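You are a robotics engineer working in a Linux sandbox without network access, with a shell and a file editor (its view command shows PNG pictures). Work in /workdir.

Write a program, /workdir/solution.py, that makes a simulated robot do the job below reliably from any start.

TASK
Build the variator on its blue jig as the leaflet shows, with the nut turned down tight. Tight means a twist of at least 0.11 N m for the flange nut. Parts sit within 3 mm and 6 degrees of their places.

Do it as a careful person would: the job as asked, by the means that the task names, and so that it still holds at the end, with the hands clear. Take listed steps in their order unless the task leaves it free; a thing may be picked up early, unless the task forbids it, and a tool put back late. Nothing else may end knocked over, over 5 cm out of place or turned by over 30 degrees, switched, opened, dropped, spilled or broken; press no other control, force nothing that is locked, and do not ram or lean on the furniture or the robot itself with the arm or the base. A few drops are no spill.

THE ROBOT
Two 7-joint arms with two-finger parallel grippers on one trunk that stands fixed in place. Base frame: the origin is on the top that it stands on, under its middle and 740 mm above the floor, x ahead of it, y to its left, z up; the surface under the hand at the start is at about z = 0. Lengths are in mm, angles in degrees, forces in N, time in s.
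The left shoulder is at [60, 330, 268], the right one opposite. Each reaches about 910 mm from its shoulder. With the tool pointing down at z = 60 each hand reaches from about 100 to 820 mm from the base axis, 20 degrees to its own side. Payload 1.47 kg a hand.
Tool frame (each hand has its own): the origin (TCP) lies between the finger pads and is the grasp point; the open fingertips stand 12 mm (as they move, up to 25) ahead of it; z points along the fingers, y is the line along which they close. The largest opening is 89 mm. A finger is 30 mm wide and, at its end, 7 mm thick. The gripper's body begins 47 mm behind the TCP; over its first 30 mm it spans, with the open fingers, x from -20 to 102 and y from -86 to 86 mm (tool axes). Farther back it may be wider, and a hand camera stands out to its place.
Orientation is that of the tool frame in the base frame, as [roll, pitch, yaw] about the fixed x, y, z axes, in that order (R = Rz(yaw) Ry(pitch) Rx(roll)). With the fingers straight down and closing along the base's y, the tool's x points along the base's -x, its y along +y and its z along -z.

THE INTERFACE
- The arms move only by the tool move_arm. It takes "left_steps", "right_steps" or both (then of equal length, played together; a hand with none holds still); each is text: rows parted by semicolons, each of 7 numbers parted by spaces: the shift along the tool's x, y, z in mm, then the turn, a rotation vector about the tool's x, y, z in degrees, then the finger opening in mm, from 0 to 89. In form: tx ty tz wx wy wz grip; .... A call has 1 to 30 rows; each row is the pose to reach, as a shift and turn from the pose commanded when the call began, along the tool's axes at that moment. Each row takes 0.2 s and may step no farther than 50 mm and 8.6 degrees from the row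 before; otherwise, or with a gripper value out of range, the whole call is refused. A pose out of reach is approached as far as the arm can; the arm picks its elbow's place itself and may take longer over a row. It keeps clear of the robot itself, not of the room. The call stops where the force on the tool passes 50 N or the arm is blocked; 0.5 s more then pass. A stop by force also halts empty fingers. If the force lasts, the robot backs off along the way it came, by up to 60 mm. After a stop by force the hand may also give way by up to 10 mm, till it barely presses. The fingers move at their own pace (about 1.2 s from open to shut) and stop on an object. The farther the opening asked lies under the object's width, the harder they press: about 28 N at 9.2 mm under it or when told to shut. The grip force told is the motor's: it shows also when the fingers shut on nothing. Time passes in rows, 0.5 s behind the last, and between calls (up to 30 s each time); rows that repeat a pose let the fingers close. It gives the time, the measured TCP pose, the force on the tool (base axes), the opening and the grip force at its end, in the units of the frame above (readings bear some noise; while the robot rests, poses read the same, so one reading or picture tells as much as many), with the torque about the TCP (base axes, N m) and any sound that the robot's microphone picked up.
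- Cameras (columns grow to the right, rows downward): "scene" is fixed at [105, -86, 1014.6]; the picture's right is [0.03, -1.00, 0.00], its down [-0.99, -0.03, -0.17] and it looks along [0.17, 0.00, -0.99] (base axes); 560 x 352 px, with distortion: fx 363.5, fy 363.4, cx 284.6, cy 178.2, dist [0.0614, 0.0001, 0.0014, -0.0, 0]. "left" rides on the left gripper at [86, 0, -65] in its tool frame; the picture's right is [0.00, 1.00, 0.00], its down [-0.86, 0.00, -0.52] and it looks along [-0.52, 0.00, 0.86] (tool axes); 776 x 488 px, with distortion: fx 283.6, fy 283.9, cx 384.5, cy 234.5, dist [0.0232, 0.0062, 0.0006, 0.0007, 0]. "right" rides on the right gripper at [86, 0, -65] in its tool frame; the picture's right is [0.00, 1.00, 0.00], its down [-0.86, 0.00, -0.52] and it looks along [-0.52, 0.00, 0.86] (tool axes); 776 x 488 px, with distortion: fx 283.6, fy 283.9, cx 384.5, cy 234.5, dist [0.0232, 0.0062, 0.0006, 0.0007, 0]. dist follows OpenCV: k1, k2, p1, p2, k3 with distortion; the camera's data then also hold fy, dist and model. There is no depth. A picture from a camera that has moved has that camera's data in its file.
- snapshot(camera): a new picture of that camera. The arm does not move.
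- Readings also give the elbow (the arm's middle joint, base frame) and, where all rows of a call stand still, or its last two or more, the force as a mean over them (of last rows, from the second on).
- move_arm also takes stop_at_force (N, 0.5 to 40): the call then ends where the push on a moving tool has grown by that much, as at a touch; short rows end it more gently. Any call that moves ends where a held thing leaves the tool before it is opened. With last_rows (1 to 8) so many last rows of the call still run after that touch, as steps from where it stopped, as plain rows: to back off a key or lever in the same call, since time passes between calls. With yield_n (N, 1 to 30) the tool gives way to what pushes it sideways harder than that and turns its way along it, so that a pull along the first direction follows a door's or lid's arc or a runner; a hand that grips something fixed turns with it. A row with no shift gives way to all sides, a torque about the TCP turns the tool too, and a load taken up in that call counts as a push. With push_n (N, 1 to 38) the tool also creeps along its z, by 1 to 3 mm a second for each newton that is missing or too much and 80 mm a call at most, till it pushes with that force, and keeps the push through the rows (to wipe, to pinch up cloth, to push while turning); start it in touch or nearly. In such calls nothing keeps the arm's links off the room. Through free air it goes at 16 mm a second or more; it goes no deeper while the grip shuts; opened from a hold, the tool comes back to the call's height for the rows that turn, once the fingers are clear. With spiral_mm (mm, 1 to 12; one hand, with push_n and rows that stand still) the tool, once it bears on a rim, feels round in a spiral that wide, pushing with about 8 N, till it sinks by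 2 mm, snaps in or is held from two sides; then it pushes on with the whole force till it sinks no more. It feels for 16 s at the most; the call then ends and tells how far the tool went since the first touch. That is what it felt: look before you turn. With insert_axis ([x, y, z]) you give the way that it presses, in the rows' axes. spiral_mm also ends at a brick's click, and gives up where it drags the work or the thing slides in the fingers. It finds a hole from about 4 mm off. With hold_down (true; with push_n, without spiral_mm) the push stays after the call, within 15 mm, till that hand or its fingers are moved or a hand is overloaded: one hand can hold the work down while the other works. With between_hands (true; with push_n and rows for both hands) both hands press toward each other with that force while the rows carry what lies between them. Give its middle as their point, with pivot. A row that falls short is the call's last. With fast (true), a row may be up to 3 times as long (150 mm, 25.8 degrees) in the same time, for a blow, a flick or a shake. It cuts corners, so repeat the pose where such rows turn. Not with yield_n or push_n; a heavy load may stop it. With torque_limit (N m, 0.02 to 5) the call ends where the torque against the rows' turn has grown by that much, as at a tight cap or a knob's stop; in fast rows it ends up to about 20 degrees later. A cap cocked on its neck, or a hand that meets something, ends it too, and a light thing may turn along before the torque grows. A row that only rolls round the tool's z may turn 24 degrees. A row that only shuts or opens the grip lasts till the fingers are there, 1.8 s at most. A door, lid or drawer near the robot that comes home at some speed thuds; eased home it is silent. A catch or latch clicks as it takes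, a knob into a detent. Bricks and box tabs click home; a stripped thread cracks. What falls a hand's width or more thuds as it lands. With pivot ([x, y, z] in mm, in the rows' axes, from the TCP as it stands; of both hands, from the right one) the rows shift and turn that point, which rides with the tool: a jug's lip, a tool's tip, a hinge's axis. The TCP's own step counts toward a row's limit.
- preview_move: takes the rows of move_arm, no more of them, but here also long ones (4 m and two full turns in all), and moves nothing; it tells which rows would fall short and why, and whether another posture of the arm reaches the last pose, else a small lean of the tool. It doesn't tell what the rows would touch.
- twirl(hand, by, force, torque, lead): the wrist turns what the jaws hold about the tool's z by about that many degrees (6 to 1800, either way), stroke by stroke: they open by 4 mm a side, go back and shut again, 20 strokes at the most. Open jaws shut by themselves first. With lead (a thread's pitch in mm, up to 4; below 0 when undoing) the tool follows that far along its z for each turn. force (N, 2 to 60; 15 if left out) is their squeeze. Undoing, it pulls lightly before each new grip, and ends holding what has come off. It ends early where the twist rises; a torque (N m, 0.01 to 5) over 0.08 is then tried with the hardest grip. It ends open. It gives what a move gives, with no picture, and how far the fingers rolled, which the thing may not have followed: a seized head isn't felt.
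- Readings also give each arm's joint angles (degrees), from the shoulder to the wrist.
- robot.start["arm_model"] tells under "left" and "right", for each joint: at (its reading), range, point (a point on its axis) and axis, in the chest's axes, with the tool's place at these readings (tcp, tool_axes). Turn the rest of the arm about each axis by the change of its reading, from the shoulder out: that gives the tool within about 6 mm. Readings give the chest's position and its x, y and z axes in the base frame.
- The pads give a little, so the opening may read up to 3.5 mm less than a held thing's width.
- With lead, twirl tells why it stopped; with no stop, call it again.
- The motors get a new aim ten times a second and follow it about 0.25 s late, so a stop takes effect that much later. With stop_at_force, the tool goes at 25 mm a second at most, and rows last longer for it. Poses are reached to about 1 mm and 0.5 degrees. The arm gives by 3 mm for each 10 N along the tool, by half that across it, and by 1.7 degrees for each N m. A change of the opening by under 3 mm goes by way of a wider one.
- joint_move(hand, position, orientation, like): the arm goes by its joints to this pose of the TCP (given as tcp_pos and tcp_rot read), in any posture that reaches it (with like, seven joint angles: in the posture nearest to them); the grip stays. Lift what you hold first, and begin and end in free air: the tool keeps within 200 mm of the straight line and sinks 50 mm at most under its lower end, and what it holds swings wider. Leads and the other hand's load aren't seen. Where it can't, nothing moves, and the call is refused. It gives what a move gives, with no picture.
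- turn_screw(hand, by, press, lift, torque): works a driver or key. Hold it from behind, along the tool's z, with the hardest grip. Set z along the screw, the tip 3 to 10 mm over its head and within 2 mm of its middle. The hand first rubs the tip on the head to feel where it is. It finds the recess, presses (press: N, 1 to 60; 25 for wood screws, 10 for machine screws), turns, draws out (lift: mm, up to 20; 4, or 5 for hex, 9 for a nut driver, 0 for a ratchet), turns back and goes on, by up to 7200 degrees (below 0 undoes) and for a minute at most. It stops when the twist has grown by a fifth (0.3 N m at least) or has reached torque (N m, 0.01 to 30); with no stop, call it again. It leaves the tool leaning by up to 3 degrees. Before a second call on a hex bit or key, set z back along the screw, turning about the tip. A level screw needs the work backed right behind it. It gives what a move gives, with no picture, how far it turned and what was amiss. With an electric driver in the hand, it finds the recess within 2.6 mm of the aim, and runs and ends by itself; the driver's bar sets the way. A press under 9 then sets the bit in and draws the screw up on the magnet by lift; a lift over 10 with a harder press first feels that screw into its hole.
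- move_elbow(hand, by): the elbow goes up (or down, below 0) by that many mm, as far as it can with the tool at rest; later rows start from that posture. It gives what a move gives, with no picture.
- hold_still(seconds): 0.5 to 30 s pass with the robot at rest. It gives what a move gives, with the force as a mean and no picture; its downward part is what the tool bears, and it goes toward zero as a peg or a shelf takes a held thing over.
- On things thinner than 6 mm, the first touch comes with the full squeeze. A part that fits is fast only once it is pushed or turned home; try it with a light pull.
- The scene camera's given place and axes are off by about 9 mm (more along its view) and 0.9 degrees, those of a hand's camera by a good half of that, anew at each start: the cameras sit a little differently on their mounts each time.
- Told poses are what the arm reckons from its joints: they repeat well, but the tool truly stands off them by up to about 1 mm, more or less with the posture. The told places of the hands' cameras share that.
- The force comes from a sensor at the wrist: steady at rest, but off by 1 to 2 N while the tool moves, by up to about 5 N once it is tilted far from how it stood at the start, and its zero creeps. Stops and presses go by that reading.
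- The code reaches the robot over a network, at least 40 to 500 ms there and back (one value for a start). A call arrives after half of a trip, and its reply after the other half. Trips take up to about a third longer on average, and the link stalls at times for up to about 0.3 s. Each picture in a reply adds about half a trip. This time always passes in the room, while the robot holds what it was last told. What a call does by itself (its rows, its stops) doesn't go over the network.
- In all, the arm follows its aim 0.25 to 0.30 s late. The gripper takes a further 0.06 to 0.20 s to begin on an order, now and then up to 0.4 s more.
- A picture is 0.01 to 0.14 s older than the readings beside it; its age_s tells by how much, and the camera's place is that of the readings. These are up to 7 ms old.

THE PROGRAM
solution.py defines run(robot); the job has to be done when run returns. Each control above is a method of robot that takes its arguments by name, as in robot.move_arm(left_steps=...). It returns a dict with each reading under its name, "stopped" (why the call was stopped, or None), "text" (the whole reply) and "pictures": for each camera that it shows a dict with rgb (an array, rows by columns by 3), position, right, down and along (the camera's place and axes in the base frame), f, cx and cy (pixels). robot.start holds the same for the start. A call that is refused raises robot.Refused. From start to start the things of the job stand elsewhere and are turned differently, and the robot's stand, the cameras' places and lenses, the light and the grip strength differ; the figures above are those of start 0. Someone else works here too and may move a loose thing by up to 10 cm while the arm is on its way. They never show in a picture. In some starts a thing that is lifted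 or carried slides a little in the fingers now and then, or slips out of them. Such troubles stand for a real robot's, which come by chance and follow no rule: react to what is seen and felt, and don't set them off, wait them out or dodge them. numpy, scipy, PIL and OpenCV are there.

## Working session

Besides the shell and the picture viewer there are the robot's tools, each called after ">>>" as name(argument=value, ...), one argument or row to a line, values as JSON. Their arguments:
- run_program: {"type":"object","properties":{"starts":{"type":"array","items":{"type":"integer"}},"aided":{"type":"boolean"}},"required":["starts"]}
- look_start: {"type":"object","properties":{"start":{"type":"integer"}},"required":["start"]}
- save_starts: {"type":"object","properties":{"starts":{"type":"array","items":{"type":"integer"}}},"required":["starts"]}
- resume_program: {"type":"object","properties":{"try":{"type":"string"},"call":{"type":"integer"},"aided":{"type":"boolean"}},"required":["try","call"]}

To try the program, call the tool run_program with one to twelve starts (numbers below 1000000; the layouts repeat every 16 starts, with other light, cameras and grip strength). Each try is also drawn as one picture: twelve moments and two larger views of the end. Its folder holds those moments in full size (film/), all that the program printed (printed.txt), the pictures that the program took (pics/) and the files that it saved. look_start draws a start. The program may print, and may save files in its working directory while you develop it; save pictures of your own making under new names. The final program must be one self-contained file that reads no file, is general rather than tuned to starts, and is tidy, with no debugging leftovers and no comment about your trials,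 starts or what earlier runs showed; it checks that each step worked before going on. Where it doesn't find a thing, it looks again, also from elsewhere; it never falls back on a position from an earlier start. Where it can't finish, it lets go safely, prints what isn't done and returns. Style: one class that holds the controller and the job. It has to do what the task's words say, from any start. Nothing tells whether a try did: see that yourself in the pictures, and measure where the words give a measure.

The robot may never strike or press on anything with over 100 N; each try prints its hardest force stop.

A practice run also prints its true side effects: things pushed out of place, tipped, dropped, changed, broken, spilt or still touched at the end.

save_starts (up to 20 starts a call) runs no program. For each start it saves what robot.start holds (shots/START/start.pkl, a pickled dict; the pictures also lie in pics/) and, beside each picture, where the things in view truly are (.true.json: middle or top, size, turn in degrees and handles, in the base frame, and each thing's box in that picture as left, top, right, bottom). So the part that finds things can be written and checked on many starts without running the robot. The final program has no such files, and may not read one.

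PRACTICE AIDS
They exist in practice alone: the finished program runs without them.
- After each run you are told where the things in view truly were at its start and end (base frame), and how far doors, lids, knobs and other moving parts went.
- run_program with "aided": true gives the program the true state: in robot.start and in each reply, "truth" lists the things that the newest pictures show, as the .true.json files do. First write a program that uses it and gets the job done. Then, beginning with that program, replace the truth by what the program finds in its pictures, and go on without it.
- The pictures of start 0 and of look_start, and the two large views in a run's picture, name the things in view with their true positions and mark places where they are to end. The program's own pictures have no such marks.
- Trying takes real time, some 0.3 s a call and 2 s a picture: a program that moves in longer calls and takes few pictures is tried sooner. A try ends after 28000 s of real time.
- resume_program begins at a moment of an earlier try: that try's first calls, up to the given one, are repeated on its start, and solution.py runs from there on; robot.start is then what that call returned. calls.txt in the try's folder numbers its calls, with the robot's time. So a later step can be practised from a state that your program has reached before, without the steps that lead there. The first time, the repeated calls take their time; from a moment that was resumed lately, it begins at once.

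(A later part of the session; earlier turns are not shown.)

```bash
cd /workdir; sed -n 1,135p solution.py
```

```text
"""Builds the variator on its jig with a two-armed robot.

Lengths are in mm, angles in degrees. A pose is a pair (position, rotation matrix).
"""
import itertools
from operator import itemgetter
from types import SimpleNamespace as Record

import cv2
import numpy as np
from scipy import ndimage
from scipy.optimize import least_squares
from scipy.spatial import KDTree
from scipy.spatial.transform import Rotation

HANDS = ("right", "left")
AHEAD, LEFT, UP = np.eye(3)
first = itemgetter(0)


# ---------------------------------------------------------------- geometry

def turn(vector):
    """The rotation matrix of a rotation vector."""
    return Rotation.from_rotvec(np.array(vector, float), degrees=True).as_matrix()


def turn_vector(matrix):
    return Rotation.from_matrix(matrix).as_rotvec(degrees=True)


def spin(angle):
    return turn(UP * angle)


def bearing(vector):
    return np.degrees(np.arctan2(vector[1], vector[0]))


def wrap(angle, period=360.0):
    return (angle + period / 2) % period - period / 2


def length(vectors):
    return np.linalg.norm(vectors, axis=-1)


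def unit(vectors):
    return vectors / (length(vectors)[..., None] + 1e-12)


def apart(a, b):
    """The distance of points as seen from above."""
    return length(np.asarray(a)[..., :2] - np.asarray(b)[..., :2])


def at_height(point, z):
    return np.array([point[0], point[1], z], float)


def downward(heading, lean=0.0):
    """Tool axes with the fingers down and the camera looking toward the heading.

    A lean over 0 swings the fingertips toward the heading and lowers the camera.
    """
    return spin(heading) @ turn(-LEFT * lean) @ np.diag([-1.0, 1.0, -1.0])


def compose(a, b):
    return a[0] + a[1] @ b[0], a[1] @ b[1]


def invert(pose):
    return -pose[1].T @ pose[0], pose[1].T


def raised(pose, by):
    return pose[0] + UP * by, pose[1]


def place_points(pose, points):
    return points @ pose[1].T + pose[0]


def block(centre, top, radius=0.0, half=(0, 0), axes=np.eye(3)):
    return Record(centre=at_height(centre, 0), top=top, radius=radius, half=np.array(half, float), axes=axes)


def rounded_gap(excess):
    """The distance from a box, given how far a point lies beyond it along each axis; below 0 inside it."""
    return length(np.maximum(excess, 0)) + np.minimum(excess.max(-1), 0)


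def side_gap(points, body):
    return rounded_gap(abs(((points - body.centre) @ body.axes)[..., :2]) - body.half) - body.radius


def block_gap(points, body):
    return rounded_gap(np.stack([side_gap(points, body), points[..., 2] - body.top], -1))


# ---------------------------------------------------------------- the parts
# Each shape stands on z = 0 of its own frame. Edges are rows of a point and a tangent;
# "sides" are cylinders (radius, foot, top), whose outline depends on the view.

def ring(radius, z, centre=(0, 0)):
    a = np.linspace(0, 2 * np.pi, int(np.clip(radius * 5, 16, 84)), endpoint=False)
    return np.c_[centre[0] + radius * np.cos(a), centre[1] + radius * np.sin(a), z + 0 * a,
                 -np.sin(a), np.cos(a), 0 * a]


def path(*corners, pitch=1.5):
    rows = []
    for a, b in itertools.pairwise(np.array(corners, float)):
        count = max(1, int(length(b - a) / pitch))
        share = (np.arange(count)[:, None] + 0.5) / count
        rows.append(np.c_[a + share * (b - a), np.tile(unit(b - a), (count, 1))])
    return np.vstack(rows)


def prism(corners, foot, top, pitch=1.5):
    loops = [path(*[(x, y, z) for x, y in corners + corners[:1]], pitch=pitch) for z in (foot, top)]
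    return np.vstack(loops + [path((x, y, foot), (x, y, top), pitch=pitch) for x, y in corners])


def repeated(edges, times):
    return np.vstack([(edges.reshape(-1, 3) @ spin(360 * k / times).T).reshape(-1, 6) for k in range(times)])


def folded(x, y, times):
    """Coordinates along and across the nearest of so many equally spaced spokes."""
    angle = wrap(np.arctan2(y, x), 2 * np.pi / times)
    return np.hypot(x, y) * np.cos(angle), np.hypot(x, y) * np.abs(np.sin(angle))
```

```bash
cd /workdir; sed -n 965,1460p solution.py
```

```text
            "left": ((330, 220, -90), (430, 100, 180), (330, 20, -90), (170, 120, 10))}
SEARCH_ORDER = ("pulley", "ramp", "washer", "spacer", "roller", "bush", "nut", "guide")
CAMERA = np.array([86.0, 0, -65])
SELF_MARGIN = 30  # the robot keeps its hands this far from its own columns


class Builder:
    def __init__(self, robot):
        self.robot, self.reading = robot, robot.start
        self.arms = {hand: make_arm(robot.start, hand) for hand in HANDS}
        self.aim = {hand: self.tool(hand) for hand in HANDS}
        self.opening = {hand: 89.0 for hand in HANDS}
        self.mounts = {}
        self.parked, self.trail = set(), {hand: [] for hand in HANDS}
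        self.room = Record(wall=-490.0, jamb=120.0, left=220.0, leaflet=(485.0, -1000.0, 1000.0), battens=[])
        self.loose, self.fitted, self.held = [], [], None
        self.failed, self.phantoms, self.jams, self.spots = [], [], [], []
        self.leeway = 0  # by how much the margins are narrowed for a part that is otherwise out of reach
        self.rest = {hand: solve(arm, PARKING[hand], seed_postures(arm, PARKING[hand])[:1])[0][0]
                     for hand, arm in self.arms.items()}

    # ------------------------------------------------------------ readings

    def tool(self, hand):
        axes = Rotation.from_euler("xyz", self.reading[hand + "_tcp_rot"], degrees=True).as_matrix()
        return np.array(self.reading[hand + "_tcp_pos"], float), axes

    def joints(self, hand):
        return np.array(self.reading[hand + "_joint angles"], float)

    def width(self, hand):
        return self.reading[hand + "_grip_width"]

    def read(self, reply):
        """Takes in the reply to a move and gives why it stopped. An arm that has met the room keeps farther off."""
        self.reading, stopped = reply, reply["stopped"] or ""
        self.room.wall += 5 * ("something outside" in stopped)
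        return stopped

    def look(self, hand):
        picture = self.robot.snapshot(camera=hand)["pictures"][hand]
        view = make_view(picture, hand, self.tool(hand), self.width(hand))
        view.camera = remounted(view, self.mounts.get(hand, np.zeros(6)))
        return view

    def known(self, but=None):
        return [thing for thing in self.fitted + self.room.battens + self.loose if thing is not but]

    def last_fitted(self, kind):
        return [thing for thing in self.fitted if thing.kind == kind][-1]

    # ------------------------------------------------------------ clearance

    def carry_height(self):
        return max([CARRY_HEIGHT] + [part.top + 15 for part in self.loose if is_fallen(part)])

    def hovering(self, tool, ahead=0.0, grip=None):
        """The tool lifted to the carrying height, and moved ahead so that the camera looks down on what it left."""
        low = fingertips(tool, 17)[:, 2].min()
        if grip:
            low = min(low, underside(grip.kind, compose(tool, grip.hold)))
        return aloof((tool[0] + UP * (self.carry_height() - low) - unit(at_height(tool[1][:, 0], 0)) * ahead, tool[1]))

    def room_gap(self, spheres):
        """How far spheres stay from the wall, the leaflet, the window's jamb and sill, and the camera post."""
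        points = spheres[..., :3]
        x, y, z = np.moveaxis(points, -1, 0)
        front, right, left = self.room.leaflet
        leaflet = np.maximum.reduce([(front - x) * 0.866 + z * 0.5, right - y, y - left, z - 270])
        jamb, out = x - self.room.jamb, y - self.room.wall - 44
        gaps = [y - self.room.wall - np.clip(z - 60, 0, 6), leaflet - 3,
                rounded_gap(np.stack([abs(jamb) - 33, out, 205 - z], -1)),
                rounded_gap(np.stack([jamb, out, abs(z - 238) - 33], -1)),
                block_gap(points, block((0, 0), 115, 55)), block_gap(points, block((-30, 0), 1200, 25))]
        return (np.minimum.reduce(gaps) - spheres[..., 3]).min(-1) + self.leeway

    def things_gap(self, spheres, but=None):
        """How far spheres stay from the other things; round a part that lies on the work, its true shape counts."""
        points, gaps, things = spheres[..., :3], [], self.known(but)
        if is_fallen(but):
            gaps, things = [but.ground.query(points)[0] - 0.5, points[..., 2] + 1], things[len(self.fitted):]
        gaps += [block_gap(points, body) for thing in things for body in blocks_of(thing.kind, thing.pose)]
        return (np.min(gaps, 0) - spheres[..., 3]).min(-1)

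    def arm_gap(self, hand, postures, opening, floor, posture):
        """For each posture, how far the arm stays from the room, the table's things, a floor and the other arm."""
        arm, other = self.arms[hand], HANDS[hand == "right"]
        tcp, axes, _, _ = forward(arm, postures)
        own = hand_spheres(opening)
        if self.held and self.held.hand == hand:
            outline = place_points(self.held.hold, np.vstack([SHAPES[self.held.kind].edges[::8, :3], np.zeros(3)]))
            own = np.vstack([own, np.c_[outline, np.zeros(len(outline))]])
        own = np.dstack([own[:, :3] @ axes.transpose(0, 2, 1) + tcp[:, None], np.tile(own[:, 3], (len(tcp), 1))])
        links = link_spheres(arm, postures)
        spheres = np.hstack([links, own])
        low = (links[..., 2] - links[..., 3] - np.where(links[..., 1] > self.room.left, CARRY_HEIGHT, 5)).min(1)
        if (links[..., 2] - links[..., 3]).min() < CARRY_HEIGHT and self.fitted:
            low = np.minimum(low, self.things_gap(links) - 5)
        tcp, axes, _, _ = forward(self.arms[other], posture[None])
        idle = np.vstack([link_spheres(self.arms[other], posture[None])[0], placed_spheres((tcp[0], axes[0]), 89)])
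        large, idle = spheres[:, spheres[0, :, 3] > 10], idle[idle[:, 3] > 10]
        between = length(large[:, :, None, :3] - idle[:, :3]) - large[:, :, None, 3] - idle[:, 3]
        columns = [block_gap(spheres[:, 5:, :3], block(a.points[0], 320, 50)) - spheres[:, 5:, 3]
                   for a in self.arms.values()]
        return np.minimum.reduce([self.room_gap(spheres), between.min((1, 2)) - 22, np.min(columns, (0, 2)), low,
                                  (spheres[..., 2] - spheres[..., 3]).min(1) - floor])

    def postures(self, hand, poses, opening):
        """The postures for the first pose from which the others are in clear reach: (cost, posture), best first."""
        arm = self.arms[hand]
        starts, valid = solve(arm, poses[0], seed_postures(arm, poses[0]))
        starts = starts[valid][np.unique(np.round(starts[valid] / 5), axis=0, return_index=True)[1]]
        costs, postures = 0.15 * abs(starts[:, 2]), starts
        for pose in poses:
            if len(starts):
                reached, valid = solve(arm, pose, postures)
                gaps = self.arm_gap(hand, reached, opening, -100, self.rest[HANDS[hand == "right"]])
                valid &= (gaps > 0) & (abs(reached - postures).max(1) < 60)
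                slack = np.minimum(reached - arm.limits[0], arm.limits[1] - reached)
                costs = costs + (np.maximum(0, 25 - gaps) + 0.3 * np.maximum(0, 25 - slack).sum(1)) / len(poses)
                starts, postures, costs = starts[valid], reached[valid], costs[valid]
        costs = costs + 0.04 * abs(starts[:, 6]) + 0.03 * abs(starts[:, 4])
        return sorted(zip(costs, starts), key=first)

    def route(self, hand, goal):
        """Postures that lead clear of everything to the goal; none if there is no way."""
        now, arm, loaded = self.joints(hand), self.arms[hand], self.held is not None and self.held.hand == hand

        def gap(postures):
            other = self.joints(HANDS[hand == "right"])
            return self.arm_gap(hand, postures, self.width(hand), self.carry_height() - 10, other)

        def is_free(a, b):
            return gap(np.linspace(a, b, 5 + int(abs(a - b).max() / 6))).min() >= least

        def pieces(a, b):
            """Short pieces keep a leaning tool on its way, and a load so slow that it is not thrown if it slips."""
            tcp, axes, _, _ = forward(arm, np.linspace(a, b, 5))
            lean = np.degrees(np.arccos(np.clip(-axes[:, 2, 2], -1, 1))).max()
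            carried = length(np.diff(tcp, axis=0)).sum() * loaded
            return list(np.linspace(a, b, 2 + int(max(abs(a - b)[6] * lean / 1800, carried / 60)))[1:])

        def extended(ways, stop):
            return next(([way + [stop]] for way in ways[:1] + ways[1:][-3:] if is_free(way[-1], stop)), [])

        least = min(0, gap(np.array([now, goal])).min() - 2)
        if is_free(now, goal):
            return pieces(now, goal)
        random = np.random.default_rng(0)
        scatter = random.normal(size=(300, 7)) * random.random((300, 1)) * [30, 25, 40, 25, 15, 15, 10]
        stops = np.vstack([now + random.random((300, 7)) * (goal - now) + scatter, *self.trail[hand][-12:]])
        stops = np.clip(stops, arm.limits[0] + 3, arm.limits[1] - 3)
        costs = length(stops - now) + length(stops - goal) + loaded * forward(arm, stops)[0][:, 2] / 2
        outward, inward = [[now]], [[goal]]
        for _, stop in sorted(itertools.compress(zip(costs, stops), gap(stops) >= least), key=first):
            out, back = extended(outward, stop), extended(inward, stop)
            if out and back:
                return [piece for a, b in itertools.pairwise(out[0] + back[0][-2::-1]) for piece in pieces(a, b)]
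            outward, inward = outward + out, inward + back
        return []

    # ------------------------------------------------------------ motion

    def swing(self, hand, posture, pose=None):
        """Moves the joints to a posture, and the tool to its exact pose if one is given; tells whether they got there."""
        if self.has_lost():
            return False
        pose = pose or [values[0] for values in forward(self.arms[hand], posture[None])[:2]]
        try:
            self.read(self.robot.joint_move(
                hand=hand, position=pose[0].tolist(), like=posture.tolist(),
                orientation=Rotation.from_matrix(pose[1]).as_euler("xyz", degrees=True).tolist()))
        except self.robot.Refused:
            return False
        self.parked.discard(hand)
        self.trail[hand].append(self.joints(hand))
        arrived = length(self.tool(hand)[0] - pose[0]) < 3
        self.aim[hand] = tuple(pose) if arrived else self.tool(hand)
        return arrived

    def travel(self, hand, pose, onward=()):
        """Goes through free air to a pose, in a posture that also reaches the onward poses."""
        now = self.joints(hand)
        options = self.postures(hand, [pose, *onward], self.opening[hand])
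        for _, goal in sorted(options, key=lambda option: option[0] + 0.03 * abs(option[1] - now).sum())[:5]:
            stops = self.route(hand, goal)
            if stops and all(self.swing(hand, stop) for stop in stops[:-1]) and self.swing(hand, goal, pose):
                return True
            if self.has_lost():
                return False
            if "blocked" in (self.reading["stopped"] or ""):
                self.swing(hand, self.joints(hand) + 0.3 * (now - self.joints(hand)))
        return False

    def move(self, hand, pose=None, opening=None, step=30, **options):
        """Moves the tool in a straight line and tells whether it got there."""
        start, pose = self.aim[hand], pose or self.aim[hand]
        self.opening[hand] = float(np.clip(self.opening[hand] if opening is None else opening, 0, 89))
        shift, axes = compose(invert(start), pose)
        change = np.r_[shift, turn_vector(axes)]
        count = int(np.clip(np.ceil(max(length(shift) / step, length(change[3:]) / 8)), 1, 30))
        rows = [" ".join(f"{value:.3f}" for value in [*change * (k + 1) / count, self.opening[hand]]) for k in range(count)]
        stopped = self.read(self.robot.move_arm(**{hand + "_steps": "; ".join(rows)}, **options))
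        tool = self.tool(hand)
        if stopped and "stop_at_force" in options:
            way = pose[0] - start[0]
            share = np.clip((tool[0] - start[0]) @ way / (way @ way + 1e-9), 0, 1)
            pose = start[0] + share * way, start[1] @ turn(share * change[3:])
        self.aim[hand] = tool if "push_n" in options or length(tool[0] - pose[0]) > 3 else pose
        return not stopped and length(tool[0] - pose[0]) < 3

    def lift(self, hand):
        """Raises the hand to the carrying height, gently and straight up at first."""
        high = self.hovering(self.aim[hand], 0, self.held)
        rise = high[0][2] - self.aim[hand][0][2]
        if rise > 30:
            self.move(hand, raised(aloof(self.aim[hand]), 20), step=8)
        self.move(hand, raised(high, max(0, -rise)), step=20)

    def park(self, hand):
        if hand not in self.parked and self.travel(hand, PARKING[hand]):
            self.parked.add(hand)
            self.rest[hand] = self.joints(hand)
        return hand in self.parked

    # ------------------------------------------------------------ looking about

    def take_over(self, hand):
        """Parks the other hand and opens this one's fingers, so that its camera has a free view."""
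        self.park(HANDS[hand == "right"])
        if self.opening[hand] < 70:
            self.move(hand, opening=70)

    def look_about(self, hand):
        self.take_over(hand)
        views = []
        for x, y, heading in LOOKOUTS[hand]:
            axes = downward(heading, -15)
            if self.travel(hand, (np.array([x, y, 300]) - axes @ CAMERA, axes)):
                views.append(self.look(hand))
        return views

    def calibrate(self, hand, views):
        """Finds the jig and, from three more pictures of it, how the hand's camera sits."""
        for plate in blue_plates(views):
            own = [view for view in views if view.hand == hand]
            reach = bearing(plate[0] - self.arms[hand].points[0])
            for angle in (60, 180, 300):
                if self.travel(hand, (at_height(plate[0], 135), downward(reach + angle))):
                    views.append(self.look(hand))
                    own.append(views[-1])
            found = fit_mount(own, plate)
            if found:
                self.mounts[hand] = found[0]
                self.fitted = [Record(kind="jig", pose=found[1])]
                for view in own:
                    view.camera = remounted(view, found[0])
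                return
        raise RuntimeError("the jig is not found")

    def survey(self):
        if not self.park("left"):
            self.park("right")
        views = []
        for hand in HANDS:
            views += self.look_about(hand)
            self.calibrate(hand, views)
        self.room = read_room(views, self.room, self.fitted[0].pose[0])
        self.take_stock(views)
        missing = sorted(set(STEPS) - {part.kind for part in self.loose})
        if [kind for kind in missing if self.spot(kind, views, only_certain=False)]:  # rollers may lie on these
            self.loose = [part for part in self.loose if part.kind != "roller"]
            self.loose += find_parts(views, self.room, "roller", STEPS.count("roller"), self.known())

    def take_stock(self, views, wanted=None):
        """Lists the parts still to be fitted, a wanted kind first so that it is not taken for another."""
        self.loose, needed = [], STEPS[len(self.fitted) - 1:]
        for kind in sorted((kind for kind in SEARCH_ORDER if kind in needed), key=lambda kind: kind != wanted):
            self.loose += find_parts(views, self.room, kind, needed.count(kind), self.known())
        return any(part.kind == wanted for part in self.loose)

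    def look_down_at(self, spot):
        """Two pictures of a spot, from above and from the side."""
        views = []
        for hand in sorted(HANDS, key=lambda hand: hand in self.parked):
            reach = bearing(spot - self.arms[hand].points[0])
            self.take_over(hand)
            for angle, back, lean in ((180, 20, -15), (90, 90, -15), (270, 90, -15), (180, 120, 0), (0, 90, -15),
                                      (215, 210, 15), (145, 210, 15), (180, 240, 20), (45, 210, 15), (315, 210, 15)):
                axes = downward(reach + angle, lean)
                eye = at_height(spot, 240) - spin(reach + angle)[:, 0] * back
                if len(views) < 2 and self.travel(hand, (eye - axes @ CAMERA, axes)):
                    views.append(self.look(hand))
            if len(views) == 2:
                break
        return views

    def spot(self, kind, views, area=None, only_certain=True, rivals=()):
        """Notes the likeliest part of a kind that the views show besides the known ones; tells whether there is one."""
        missed = [part for part in self.phantoms if part.kind == kind]
        known = self.known() + [a for a, b in itertools.combinations(missed, 2) if apart(a.pose[0], b.pose[0]) < 15]
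        parts = [part for tumbled in (False, True) if views
                 for part in find_parts(views, self.room, kind, 1, known, area, tumbled)]
        parts = [part for part in parts + list(rivals) if is_certain(part, self.room) or not only_certain]
        self.loose += sorted(parts, key=lambda part: part.merit + 0.05 * (tilt_of(kind, part.pose[1]) < 20))[-1:]
        return bool(parts)

    def search_work(self, kind, views):
        """The part of this kind that may lie on the jig or on the work, unless that has led to nothing there before."""
        jig = self.fitted[0].pose[0]
        parts = find_fallen(best_views(views, at_height(jig, 40), 4), kind, self.fitted)
        return [part for part in parts if part.merit > LEAST_MERIT[SHAPES[kind].tone]
                and sum(is_fallen(old) and apart(old.pose[0], part.pose[0]) < 20 for old in self.phantoms) < 4]

    def is_due(self, kind):
        return kind == STEPS[len(self.fitted) - 1]

    def is_askew(self, part):
        """Whether a part that lies on the work is off all of its free seats."""
        if not self.is_due(part.kind):
            return True
        base, places = self.free_seats(part.kind)
        off = min(length(middle(part.kind, part.pose) - middle(part.kind, compose(base.pose, place))) for place in places)
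        return off > 3 or tilt_of(part.kind, part.pose[1]) > (20 if part.kind == "roller" else 10)

    def is_on_thread(self, part):
        """Whether a part is the nut and has fallen squarely on the shaft's tip."""
        return (part.kind == "nut" and self.is_due("nut") and tilt_of("nut", part.pose[1]) < 8
                and apart(middle("nut", part.pose), self.fitted[0].pose[0]) < 2.5)

    def seek(self, kind, near=None, views=()):
        """Looks for a part that is not where it was: round a spot, on the work, all over the table and in its corners."""
        views, room = list(views), self.room
        if near is not None:
            distance = apart(map_points(0), near)
            if self.spot(kind, views, distance < 120):
                return True
            views += self.look_down_at(near)
            if self.spot(kind, views, distance < 200):
                return True
        above = self.look_down_at(self.fitted[0].pose[0])
        fallen = self.search_work(kind, views + above) if above else []
        if fallen and is_certain(fallen[0], room) and self.is_askew(fallen[0]):
            self.loose += fallen
            return True
        if len(above) > 1 and self.is_due(kind) and self.is_seated(kind, above):
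            return True
        area = room.table if kind == "roller" else room.own
        views += [view for hand in HANDS for view in self.look_about(hand)]
        if self.spot(kind, views, area):
            return True
        front = room.leaflet[0] - 30
        for corner in ((front, room.left - 80), (50, 165), (50, -165), (200, room.wall + 100), (front, room.wall + 100)):
            views += self.look_down_at(at_height(corner, 0))
        return self.spot(kind, views, area, False, fallen) or (bool(views) and self.take_stock(views, kind))

    # ------------------------------------------------------------ planning

    def plan(self, parts, goals):
        """The best part, hand and grip with which one of the goals for that grip can be reached, or None."""
        options = []
        for part in parts:
            for grip in ways_to_take(part):
                grip.goals = goals(grip)
                if not grip.goals:
                    continue
                spheres = placed_spheres(grip.tool, grip.opening)
                column = min((side_gap(spheres[:, :3], foot) - spheres[:, 3]).min() for foot in FEET[:2])
                gap = min(self.things_gap(spheres, part), self.room_gap(spheres), column - SELF_MARGIN + self.leeway)
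                for hand in HANDS:
                    if gap > 0.3 and not any(other == hand and is_alike(tool, grip.tool) for other, tool in self.failed):
                        far = max(0, apart(grip.tool[0], self.arms[hand].points[0]) - 450) / 25
                        cost = grip.cost + 3 * max(0, 8 - gap) + far + 4 * (hand in self.parked)
                        options.append((cost + grip.goals[0].cost, hand, grip, part))
        best, feasible = None, 0
        for cost, hand, grip, part in sorted(options, key=first):
            if best and (cost > best.cost or feasible > 12):
                break
            taking = self.postures(hand, [self.hovering(grip.tool), grip.tool], grip.opening)
            putting = self.reachable(hand, grip, grip.goals) if taking else []
            if putting:
                feasible += 1
                cost += taking[0][0] + putting[0][0] - grip.goals[0].cost
                if not best or cost < best.cost:
                    best = Record(cost=cost, hand=hand, grip=grip, part=part)
        return best

    def reachable(self, hand, grip, goals, enough=3):
        """The first few goals that the hand reaches with a part in this grip: (cost, goal), best first."""
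        found = []
        for goal in goals[:16]:
            if len(found) < enough and (goal.base or self.things_gap(placed_spheres(goal.tool, grip.opening)) > 8):
                postures = self.postures(hand, [self.hovering(goal.tool, 0, grip), goal.tool], grip.opening)
                found += [(goal.cost + cost, goal) for cost, _ in postures[:1]]
        return sorted(found, key=first)

    def free_seats(self, kind):
        base, places = seats(kind)
        base, taken = self.last_fitted(base), [middle(kind, thing.pose) for thing in self.fitted if thing.kind == kind]
        return base, [place for place in places
                      if all(apart(centre, middle(kind, compose(base.pose, place))) > 12 for centre in taken)]

    def seat_goals(self, grip):
        """The tool poses that bring a part in this grip to a free seat."""
        if not grip.direct:
            return []
        base, places = self.free_seats(grip.kind)
        goals = []
        for place in places:
            seat = compose(base.pose, place)
            tool = compose(raised(seat, RELEASE.get(grip.kind, 0)), invert(grip.hold))
            jams = sum(apart(seat[0], jam) < 12 for jam in self.jams)
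            goals.append(Record(tool=tool, base=base, place=place, cost=abs(wrap(bearing(tool[1][:, 0]))) / 60 + 30 * jams))
        return sorted(goals, key=lambda goal: goal.cost)

    def free_spots(self):
        """Some places on bare wood, in easy reach and well away from everything."""
        points = map_points(0, 10).reshape(-1, 3)
        jig = self.fitted[0].pose[0]
        points = points[(apart(points, jig) > 130) & (apart(points, jig) < 260) & (points[:, 0] > 200)]
        bodies = [body for thing in self.known() for body in blocks_of(thing.kind, thing.pose)]
        room = np.min([side_gap(points, body) for body in bodies] + [map_value(self.room.bare, points)], 0)
        worth = np.minimum(room, 70) - apart(points, at_height((320, jig[1] / 2), 0)) / 10
        spots = []
        for point in points[np.argsort(-worth)]:
            if len(spots) < 3 and all(apart(point, spot) > 70 for spot in spots):
                spots.append(point)
        return spots

    def table_goals(self, grip):
        """The tool poses that set a part in this grip on a free spot, the right way up or, for the nut, halfway there."""
        stances = []
        for lean in (0, 10, -15, 20, -25, 30, -30, -45, -60, -70):
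            tool = np.zeros(3), downward(0, lean)
            pose = compose(tool, grip.hold)
            low = min(underside(grip.kind, pose), fingertips(tool, grip.width)[:, 2].min() - 1)
            drop, tilt = underside(grip.kind, pose) - low, tilt_of(grip.kind, pose[1])
            halfway = grip.kind == "nut" and abs(tilt - NUT_ON_SIDE) < 13
            if drop < 7 and (halfway or tilt < {"roller": 22, "nut": 35}.get(grip.kind, 8)):
                stances.append((2 * drop + tilt / 2 + abs(lean) / 10 + (lean / 25) ** 2,
                                at_height(-middle(grip.kind, pose), -low), tool[1]))
        if not stances:
            return []
        cost, offset, axes = min(stances, key=lambda stance: stance[0])
        return [Record(tool=compose((spot, spin(heading)), (offset, axes)), base=None, spot=spot, cost=cost + rank + k)
                for k, heading in enumerate((180, 225, 135, 270, 90)) for rank, spot in enumerate(self.spots)]

    # ------------------------------------------------------------ taking and setting down

    def hover(self, hand, tool, grip=None):
        """Goes to where the camera looks down on a pose that the tool is to reach next."""
        self.park(HANDS[hand == "right"])
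        onward = [self.hovering(tool, 0, grip), tool]
        leads = (60, 30, 0) if abs(tool[1][2, 2]) > 0.95 else (0,)
        return any(self.travel(hand, self.hovering(tool, ahead, grip), onward) for ahead in leads)

    def sight(self, views, part, span):
        """Measures a loose part anew and tells whether it is there."""
        kind, others = part.kind, neighbours(self.known(part), part.pose[0])
        if is_fallen(part):
            part.pose = refine(part.views[-2:] + views, kind, part.pose, [1, 1, 1, 5, 5, 5], others)
            return score(views[-1:], kind, part.pose, others=others)[0] > 0.7 * LEAST_MERIT[SHAPES[kind].tone]
        poses = [centred(kind, middle(kind, part.pose), spin(angle) @ part.pose[1]) for angle in (0, -10, 10)]
        merit, pose = search(views, kind, poses, span, others)
        if kind == "roller" or (kind == "guide" and len(views) > 1):
            stances = resting_poses(kind, middle(kind, pose), [underside(kind, pose)], tumbled=True)
            rival = search(views, kind, stances, 4, others)
            pose = rival[1] if rival[0] > merit + 0.06 else pose
        turns = SHAPES[kind].period > 0 or abs(pose[1][2, 2]) < 0.9
        level = underside(kind, pose) < 2 or side_gap(pose[0], blocks_of("jig", self.fitted[0].pose)[0]) < 0
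        rise = 0 if len(views) == 1 else 0.2 if level else 1.5
        pose = refine(views, kind, pose, [1, 1, rise, 0, 0, 3 * turns], others)
        merit = score(views[-1:], kind, pose, others=others)[0] + credit(self.room, kind, pose)
        if not is_plausible(views[-1:], kind, pose, merit + 0.05 * len(views)):
            return False
        part.pose = pose
        return True

    def forget(self, part):
        """Drops a part from the list of loose ones. Searches pass over a place where that has happened twice."""
        self.loose = [other for other in self.loose if other is not part]
        self.phantoms.append(part)

    def follow(self, plan):
        """Lets the planned grip follow the part's newly measured pose; tells whether it is still much the same."""
        old, kind = plan.grip, plan.part.kind
        plan.grip = min((grip for grip in ways_to_take(plan.part) if grip.direct == old.direct), default=None,
                        key=lambda grip: length(turn_vector(grip.tool[1].T @ old.tool[1]))
                        + length(middle(kind, grip.hold) - middle(kind, old.hold)))
        return (plan.grip is not None and is_alike(plan.grip.tool, old.tool)
                and abs(plan.grip.hold[1][:, 2] @ old.hold[1][:, 2]) > 0.9)

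    def approach(self, plan):
        """Brings the open fingers round a part, looking twice on the way."""
        hand, part, views = plan.hand, plan.part, []
        self.move(hand, opening=plan.grip.opening)
```

View /workdir/runs/047_start129/pics/004_right.png

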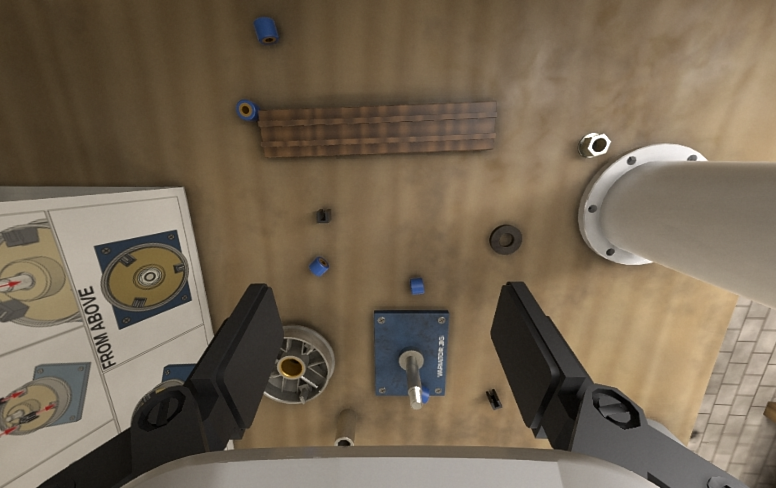

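View /workdir/runs/047_start129/film/00_0s.png

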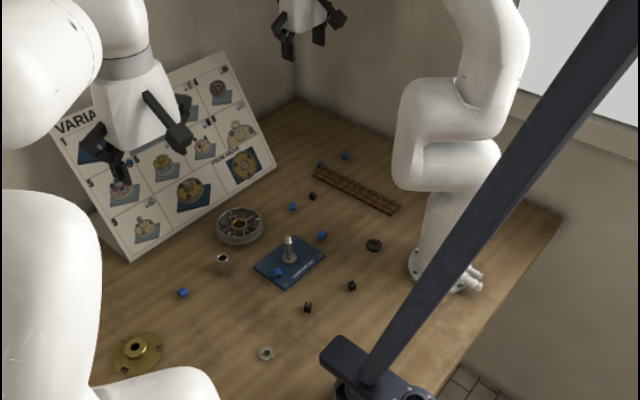

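```bash
cd /workdir; sed -n 1460,1790p solution.py
```

```text
        self.move(hand, opening=plan.grip.opening)
        if not self.hover(hand, plan.grip.tool):
            self.failed.append((hand, plan.grip.tool))
            return False
        for span in (7, 2):
            view, tool = self.look(hand), plan.grip.tool
            if is_shown(view, part.kind, part.pose, neighbours(self.known(part), part.pose[0])):
                views.append(view)
                if not self.sight(views, part, span):
                    self.lift(hand)
                    self.forget(part)
                    self.seek(part.kind, part.pose[0], [view])
                    return False
            if not views:
                break
            if not self.follow(plan):
                self.lift(hand)
                return False
            tool = plan.grip.tool
            clear = blocks_of(part.kind, part.pose)[0].top - fingertips(tool, 17)[:, 2].min()
            way = [self.hovering(tool)] * (span == 7) + [raised(aloof(tool), clear + 28)]
            if not all(self.move(hand, pose, stop_at_force=6) for pose in way):
                break
        else:
            if self.move(hand, aloof(tool), stop_at_force=4) and apart(aloof(tool)[0], tool[0]):
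                self.move(hand, tool, step=3, stop_at_force=4)
            if length(self.tool(hand)[0] - tool[0]) < 2.2:
                return True
        self.failed.append((hand, tool))
        self.lift(hand)
        return False

    def take(self, plan):
        """Grips a part and tells whether it is lifted. A nut that is on the thread already is turned down there."""
        hand, part = plan.hand, plan.part
        if not self.approach(plan):
            return False
        grip = plan.grip
        if SHAPES[part.kind].height < 7:  # the fingers ride over a flat part unless their tips are on the table
            self.move(hand, raised(grip.tool, -3.5), step=0.7, stop_at_force=2)
        self.move(hand, opening=grip.width - 12)
        tool = self.tool(hand)
        centre = place_points(invert(tool), middle(part.kind, part.pose)) * [1, 0, 1]
        self.held = Record(kind=part.kind, hand=hand, width=grip.width, opening=grip.opening, direct=grip.direct,
                           origin=grip.tool, hold=centred(part.kind, centre, grip.hold[1]))
        self.loose = [other for other in self.loose if other is not part]
        if self.is_holding() and self.is_on_thread(part):
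            self.release()
            return False
        if self.is_holding() and (not is_fallen(part) or self.move(hand, raised(self.aim[hand], 10), stop_at_force=15)):
            self.lift(hand)
            return True
        self.failed.append((hand, grip.tool))
        self.phantoms += [part] * (len(self.failed) > 2)
        self.let_go()
        self.seek(part.kind, part.pose[0])
        return False

    def is_holding(self):
        return abs(self.width(self.held.hand) - self.held.width) < 3

    def has_lost(self):
        return self.held is not None and not self.is_holding()

    def let_go(self, by=8):
        hand, width = self.held.hand, self.held.width
        self.held = None
        self.move(hand, opening=max(width, self.width(hand)) + by)
        self.lift(hand)

    def recover(self):
        """Finds the part that has left the fingers."""
        kind, near = self.held.kind, self.tool(self.held.hand)[0]
        self.let_go()
        self.phantoms = []
        self.seek(kind, near)

    def carry(self, goals):
        """Brings the held part over the best of the goals for its grip; gives that goal, or None."""
        hand = self.held.hand
        for _, goal in self.reachable(hand, self.held, goals(self.held), 6):
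            if not self.is_holding():
                return None
            if self.hover(hand, goal.tool, self.held):
                return goal if self.is_holding() else None
        return None

    def set_down(self):
        """Sets the held part on a free spot of the table, or else where it was taken."""
        held = self.held
        self.spots = self.free_spots()
        while True:
            goal = self.carry(self.table_goals)
            tool = goal.tool if goal else held.origin
            self.failed += [] if goal else [(held.hand, tool)]
            if not goal and self.is_holding() and not self.hover(held.hand, tool, held):
                tool = at_height(self.aim[held.hand][0], tool[0][2]), self.aim[held.hand][1]
            way = (self.hovering(tool, 0, held), 6), (raised(tool, 12), 6), (raised(tool, -2), 3)
            all(self.is_holding() and self.move(held.hand, pose, stop_at_force=force) for pose, force in way)
            if not goal or not self.is_holding() or length(self.tool(held.hand)[0] - tool[0]) < 6:
                break
            self.spots = [spot for spot in self.spots if spot is not goal.spot]
            self.lift(held.hand)
        if not self.is_holding():
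            return self.recover()
        pose = compose(self.tool(held.hand), held.hold)
        self.let_go()
        if tilt_of(held.kind, pose[1]) < 40:
            self.loose.append(Record(kind=held.kind, pose=at_rest(held.kind, pose) if goal else pose))
        else:
            self.seek(held.kind, pose[0])

    def shift(self, parts):
        """Moves one of the parts to a free spot; tells whether there was a way to try."""
        if not parts:
            return False
        self.spots = self.free_spots()
        plan = self.plan(parts, self.table_goals)
        if plan and self.take(plan):
            self.set_down()
        return plan is not None

    def salvage(self, part):
        """Takes a fallen part off the work and sets it on the table. If that fails it may have moved, and is sought anew."""
        if self.is_on_thread(part):
            pose = at_height(self.fitted[0].pose[0], part.pose[0][2]), spin(bearing(part.pose[1][:, 0]))
            self.loose = [Record(kind="nut", pose=pose)]
            return
        self.shift([part])
        if any(other is part for other in self.loose):
            self.forget(part)
            self.seek(part.kind, part.pose[0])

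    # ------------------------------------------------------------ fitting

    def measure_hold(self, view):
        """Finds how the held part now sits between the fingers."""
        held, axes = self.held, view.tool[1]
        centre, pose = place_points(view.tool, middle(held.kind, held.hold)), compose(view.tool, held.hold)
        across = unit(np.cross(axes[:, 1], centre - view.camera[0]))
        steps = np.array([(a, b) for a in np.arange(-6, 6.1, 0.4) for b in (-0.8, -0.4, 0, 0.4, 0.8)])
        shifts = steps @ [across, axes[:, 1]]
        shift = shifts[np.argmax(score([view], held.kind, pose, shifts) - 0.01 * abs(steps[:, 0]))]
        slid = length(shift) > 1.5
        pose = refine([view], held.kind, (pose[0] + shift, pose[1]), [1.5, 0.4, 1.5 if slid else 0.3, 0, 3 * slid, 1],
                      frame=axes, reaches=(2, 1.5))
        merit = score([view], held.kind, pose)[0]
        held.hold = compose(invert(view.tool), pose)
        return merit > 0.3

    def measure_fitted(self, view, part, span=15):
        """Measures a fitted part anew: it has play on the shaft and may have turned by up to span."""
        kind, others = part.kind, [(thing.kind, thing.pose) for thing in self.fitted if thing is not part]
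        if self.held:
            others.append((self.held.kind, compose(view.tool, self.held.hold)))
        _, (place, _) = search([view], kind, [part.pose], 2.5, others)
        pose = max(((place, spin(angle) @ part.pose[1]) for angle in np.arange(-span, span + 0.1, 0.75)),
                   key=lambda pose: score([view], kind, pose, others=others)[0])
        part.pose = refine([view], kind, pose, [1, 1, 0.5, 0, 0, min(1, span / 5)], others, (2, 1.5))

    def measure_guide_seats(self, view, locked):
        """Measures the ramp plate and the pulley. A guide locks the two, and the plate's turn shows more clearly."""
        ramp, pulley = self.last_fitted("ramp"), self.last_fitted("pulley")
        self.measure_fitted(view, ramp)
        offset = wrap(bearing(ramp.pose[1][:, 0]) - bearing(pulley.pose[1][:, 0]), 120)
        pulley.pose = pulley.pose[0], spin(offset) @ pulley.pose[1]
        self.measure_fitted(view, pulley, 1.5 if locked else 9)

    def line_up(self, goal):
        """Measures the held part and its seat in one picture; gives the tool's poses on the way in, if it is held well."""
        held, view = self.held, self.look(self.held.hand)
        if not self.measure_hold(view):
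            return []
        hold = held.hold
        if held.kind == "nut" and (apart(middle("nut", hold), UP) > 2 or abs(hold[1][2, 2]) < np.cos(np.radians(3))):
            return []
        if held.kind == "roller":
            hold = ROLLER_HOLD[0] + LEFT * middle("roller", hold)[1], ROLLER_HOLD[1]
        if held.kind == "guide":
            self.measure_guide_seats(view, locked=self.fitted[-1].kind == "guide")
        else:
            self.measure_fitted(view, goal.base)
        seat = compose(goal.base.pose, goal.place)
        stages = [raised(seat, RELEASE.get(held.kind, 0))]
        if held.kind == "guide":
            ramp = self.last_fitted("ramp")
            notch = min((compose(ramp.pose, place)[0] for place in seats("guide")[1]), key=lambda p: apart(p, seat[0]))
            aside = seat[1][:, 1] * ((notch - seat[0]) @ seat[1][:, 1])
            rib, notch = (0, 1) if length(aside) > 1 else (0.5, 0.5)
            stages = [(seat[0] + rib * aside + 11 * UP, seat[1]), (seat[0] + notch * aside, seat[1])]
        return [compose(stage, invert(hold)) for stage in stages]

    def press_in(self, tool, firmly):
        """Lowers the held part to a pose, feeling for the way if it lands on an edge; tells whether it got there."""
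        hand, kind = self.held.hand, self.held.kind
        on_shaft, allowed = kind not in ("roller", "guide"), 1.5 if kind in ("roller", "nut") else 2.5
        for x, y in [(0, 0)] + ([] if on_shaft else [(0, 0.6), (0, -0.6), (-0.7, 0), (0.7, 0), (0, 1.2), (0, -1.2)]):
            aim = tool[0] + tool[1] @ [x, y, 0], tool[1]
            self.move(hand, (at_height(aim[0], self.aim[hand][0][2] + 3 * bool(x or y)), aim[1]))
            if not self.is_holding():
                return False
            self.move(hand, raised(aim, -3 * firmly), stop_at_force=8 if on_shaft else 5)
            short = self.tool(hand)[0][2] - tool[0][2]
            if short < allowed or not self.is_holding():
                break
        if on_shaft and short >= allowed and self.is_holding():
            self.move(hand, push_n=8, spiral_mm=3, insert_axis=(tool[1].T @ -UP).tolist())
            short = self.tool(hand)[0][2] - tool[0][2]
        return short < allowed and self.is_holding()

    def tighten(self, hand):
        """Turns the nut down until the twist reaches the asked torque twice running; tells whether it is down and tight."""
        turned, firm = 0, 0
        while firm < 2 and turned < 3 * NUT_TURN:
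            stopped = self.read(self.robot.twirl(hand=hand, by=1800, lead=1.25, torque=0.22))
            self.aim[hand] = self.tool(hand)
            turned += max(100, abs(self.reading["fingers rolled"]))
            firm = firm + 1 if "torque" in stopped else 0
        return firm == 2 and turned > 0.8 * NUT_TURN

    def is_seated(self, kind, views):
        """Notes a part as fitted if it shows on a free seat. Several views also tell it from what lies under the seat."""
        if kind == "guide":
            self.measure_guide_seats(views[0], locked=True)
        elif seats(kind)[0] == "pulley":
            self.measure_fitted(views[0], self.last_fitted("pulley"))
        base, places = self.free_seats(kind)
        others, places = [(thing.kind, thing.pose) for thing in self.fitted], [compose(base.pose, place) for place in places]
        places = [seat for seat in places if toned_share(views, kind, seat[1], middle(kind, seat)[None])[0] > 0.3]
        if not places:
            return False
        poses = [centred(kind, middle(kind, seat), spin(angle) @ seat[1]) for seat in places[:6] for angle in (0, -5, 5)]
        (merit, pose), *lower = [search(views, kind, [raised(pose, -depth) for pose in poses], 2 - (kind == "guide"), others)
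                                 for depth in (0, 5, 9)[:2 * len(views) - 1]]
        off = min(apart(middle(kind, pose), middle(kind, seat)) for seat in places)
        placed, dropped, reach = SEAT_CHECKS.get(kind, (0.45, 0.68, 3))
        least = max([dropped] + [fit[0] - 0.1 * (kind == "guide") for fit in lower]) if lower else placed
        if merit > least and off < reach and has_tone(views[0], kind, pose, merit):
            self.fitted.append(Record(kind=kind, pose=pose))
            return True
        return False

    def release(self):
        """Lets go of a part on its seat, the nut once it is tight, and looks whether it sits there."""
        hand, kind = self.held.hand, self.held.kind
        firm = kind != "nut" or self.tighten(hand)
        self.let_go(3 if kind == "roller" else 6)
        if not firm:
            raise RuntimeError("the nut does not turn down tight")
        self.move(hand, self.hovering(self.aim[hand], 50 * (kind != "roller")), opening=70)
        if not self.is_seated(kind, [self.look(hand)]):
            jig = self.fitted[0].pose[0]
            views = self.look_down_at(jig)
            if not any(self.is_seated(kind, [view]) for view in views):
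                self.seek(kind, jig, views)

    def insert(self):
        """Brings the held part to a seat; where it will not go in, it is set down to be taken anew."""
        for _ in range(3):
            goal = self.carry(self.seat_goals)
            stages = goal and self.line_up(goal)
            if not stages:
                break
            if all(self.press_in(tool, tool is stages[-1] and self.held.kind != "roller") for tool in stages):
                return self.release()
            self.jams.append(compose(goal.base.pose, goal.place)[0])
            self.lift(self.held.hand)
        self.set_down() if self.is_holding() else self.recover()

    # ------------------------------------------------------------ the job

    def in_the_way(self, kind):
        """The loose parts that lie where the pulley will be, or on a part of this kind."""
        jig, wanted = self.fitted[0].pose[0], [part for part in self.loose if part.kind == kind]
        early = STEPS.index(kind) <= STEPS.index("pulley")
        return [part for part in self.loose if part.kind != kind and (
            (early and part.kind != "pulley" and apart(middle(part.kind, part.pose), jig) < 62 + SHAPES[part.kind].radius)
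            or any(side_gap(middle(part.kind, part.pose), blocks_of(kind, other.pose)[0]) < 2 for other in wanted))]

    def beside(self, parts):
        """The other loose parts that lie near these."""
        return [other for other in self.loose if other.kind != parts[0].kind
                and any(apart(other.pose[0], part.pose[0]) < 45 + SHAPES[other.kind].radius for part in parts)]

    def fit(self, kind):
        """Fits one part of a kind, clearing the way for it or turning it first where that is needed."""
        self.failed, self.phantoms, self.jams, self.leeway, count = [], [], [], 0, len(self.fitted)
        for _ in range(20):
            if len(self.fitted) > count:
                return
            if len(self.jams) > 8:
                break
            parts, fallen = [part for part in self.loose if part.kind == kind], list(filter(is_fallen, self.loose))
            if fallen:
                self.salvage(fallen[0])
            elif not parts:
                if not self.seek(kind):
                    if not self.phantoms:
                        raise RuntimeError(f"no {kind} is found")
                    self.failed, self.phantoms = [], []
            elif not self.shift(self.in_the_way(kind)):
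                plan = self.plan(parts, self.seat_goals)
                if plan:
                    if self.take(plan):
                        self.insert()
                elif not (self.shift(parts) or self.shift(self.beside(parts))):
                    for part in parts if self.leeway else ():
                        self.forget(part)
                    self.leeway = 3
        raise RuntimeError(f"the {kind} does not get to its place")

    def build(self):
        try:
            self.survey()
            for kind in STEPS[len(self.fitted) - 1:]:
                self.fit(kind)
            print("The variator is built and its nut is tight.")
        except (RuntimeError, self.robot.Refused) as error:
            print(f"Stopped: {error}. Not done: {', '.join(STEPS[len(self.fitted[1:]):])}.")
            if self.held:
                self.set_down()
        for hand in HANDS:
            self.park(hand)


def run(robot):
    Builder(robot).build()
```

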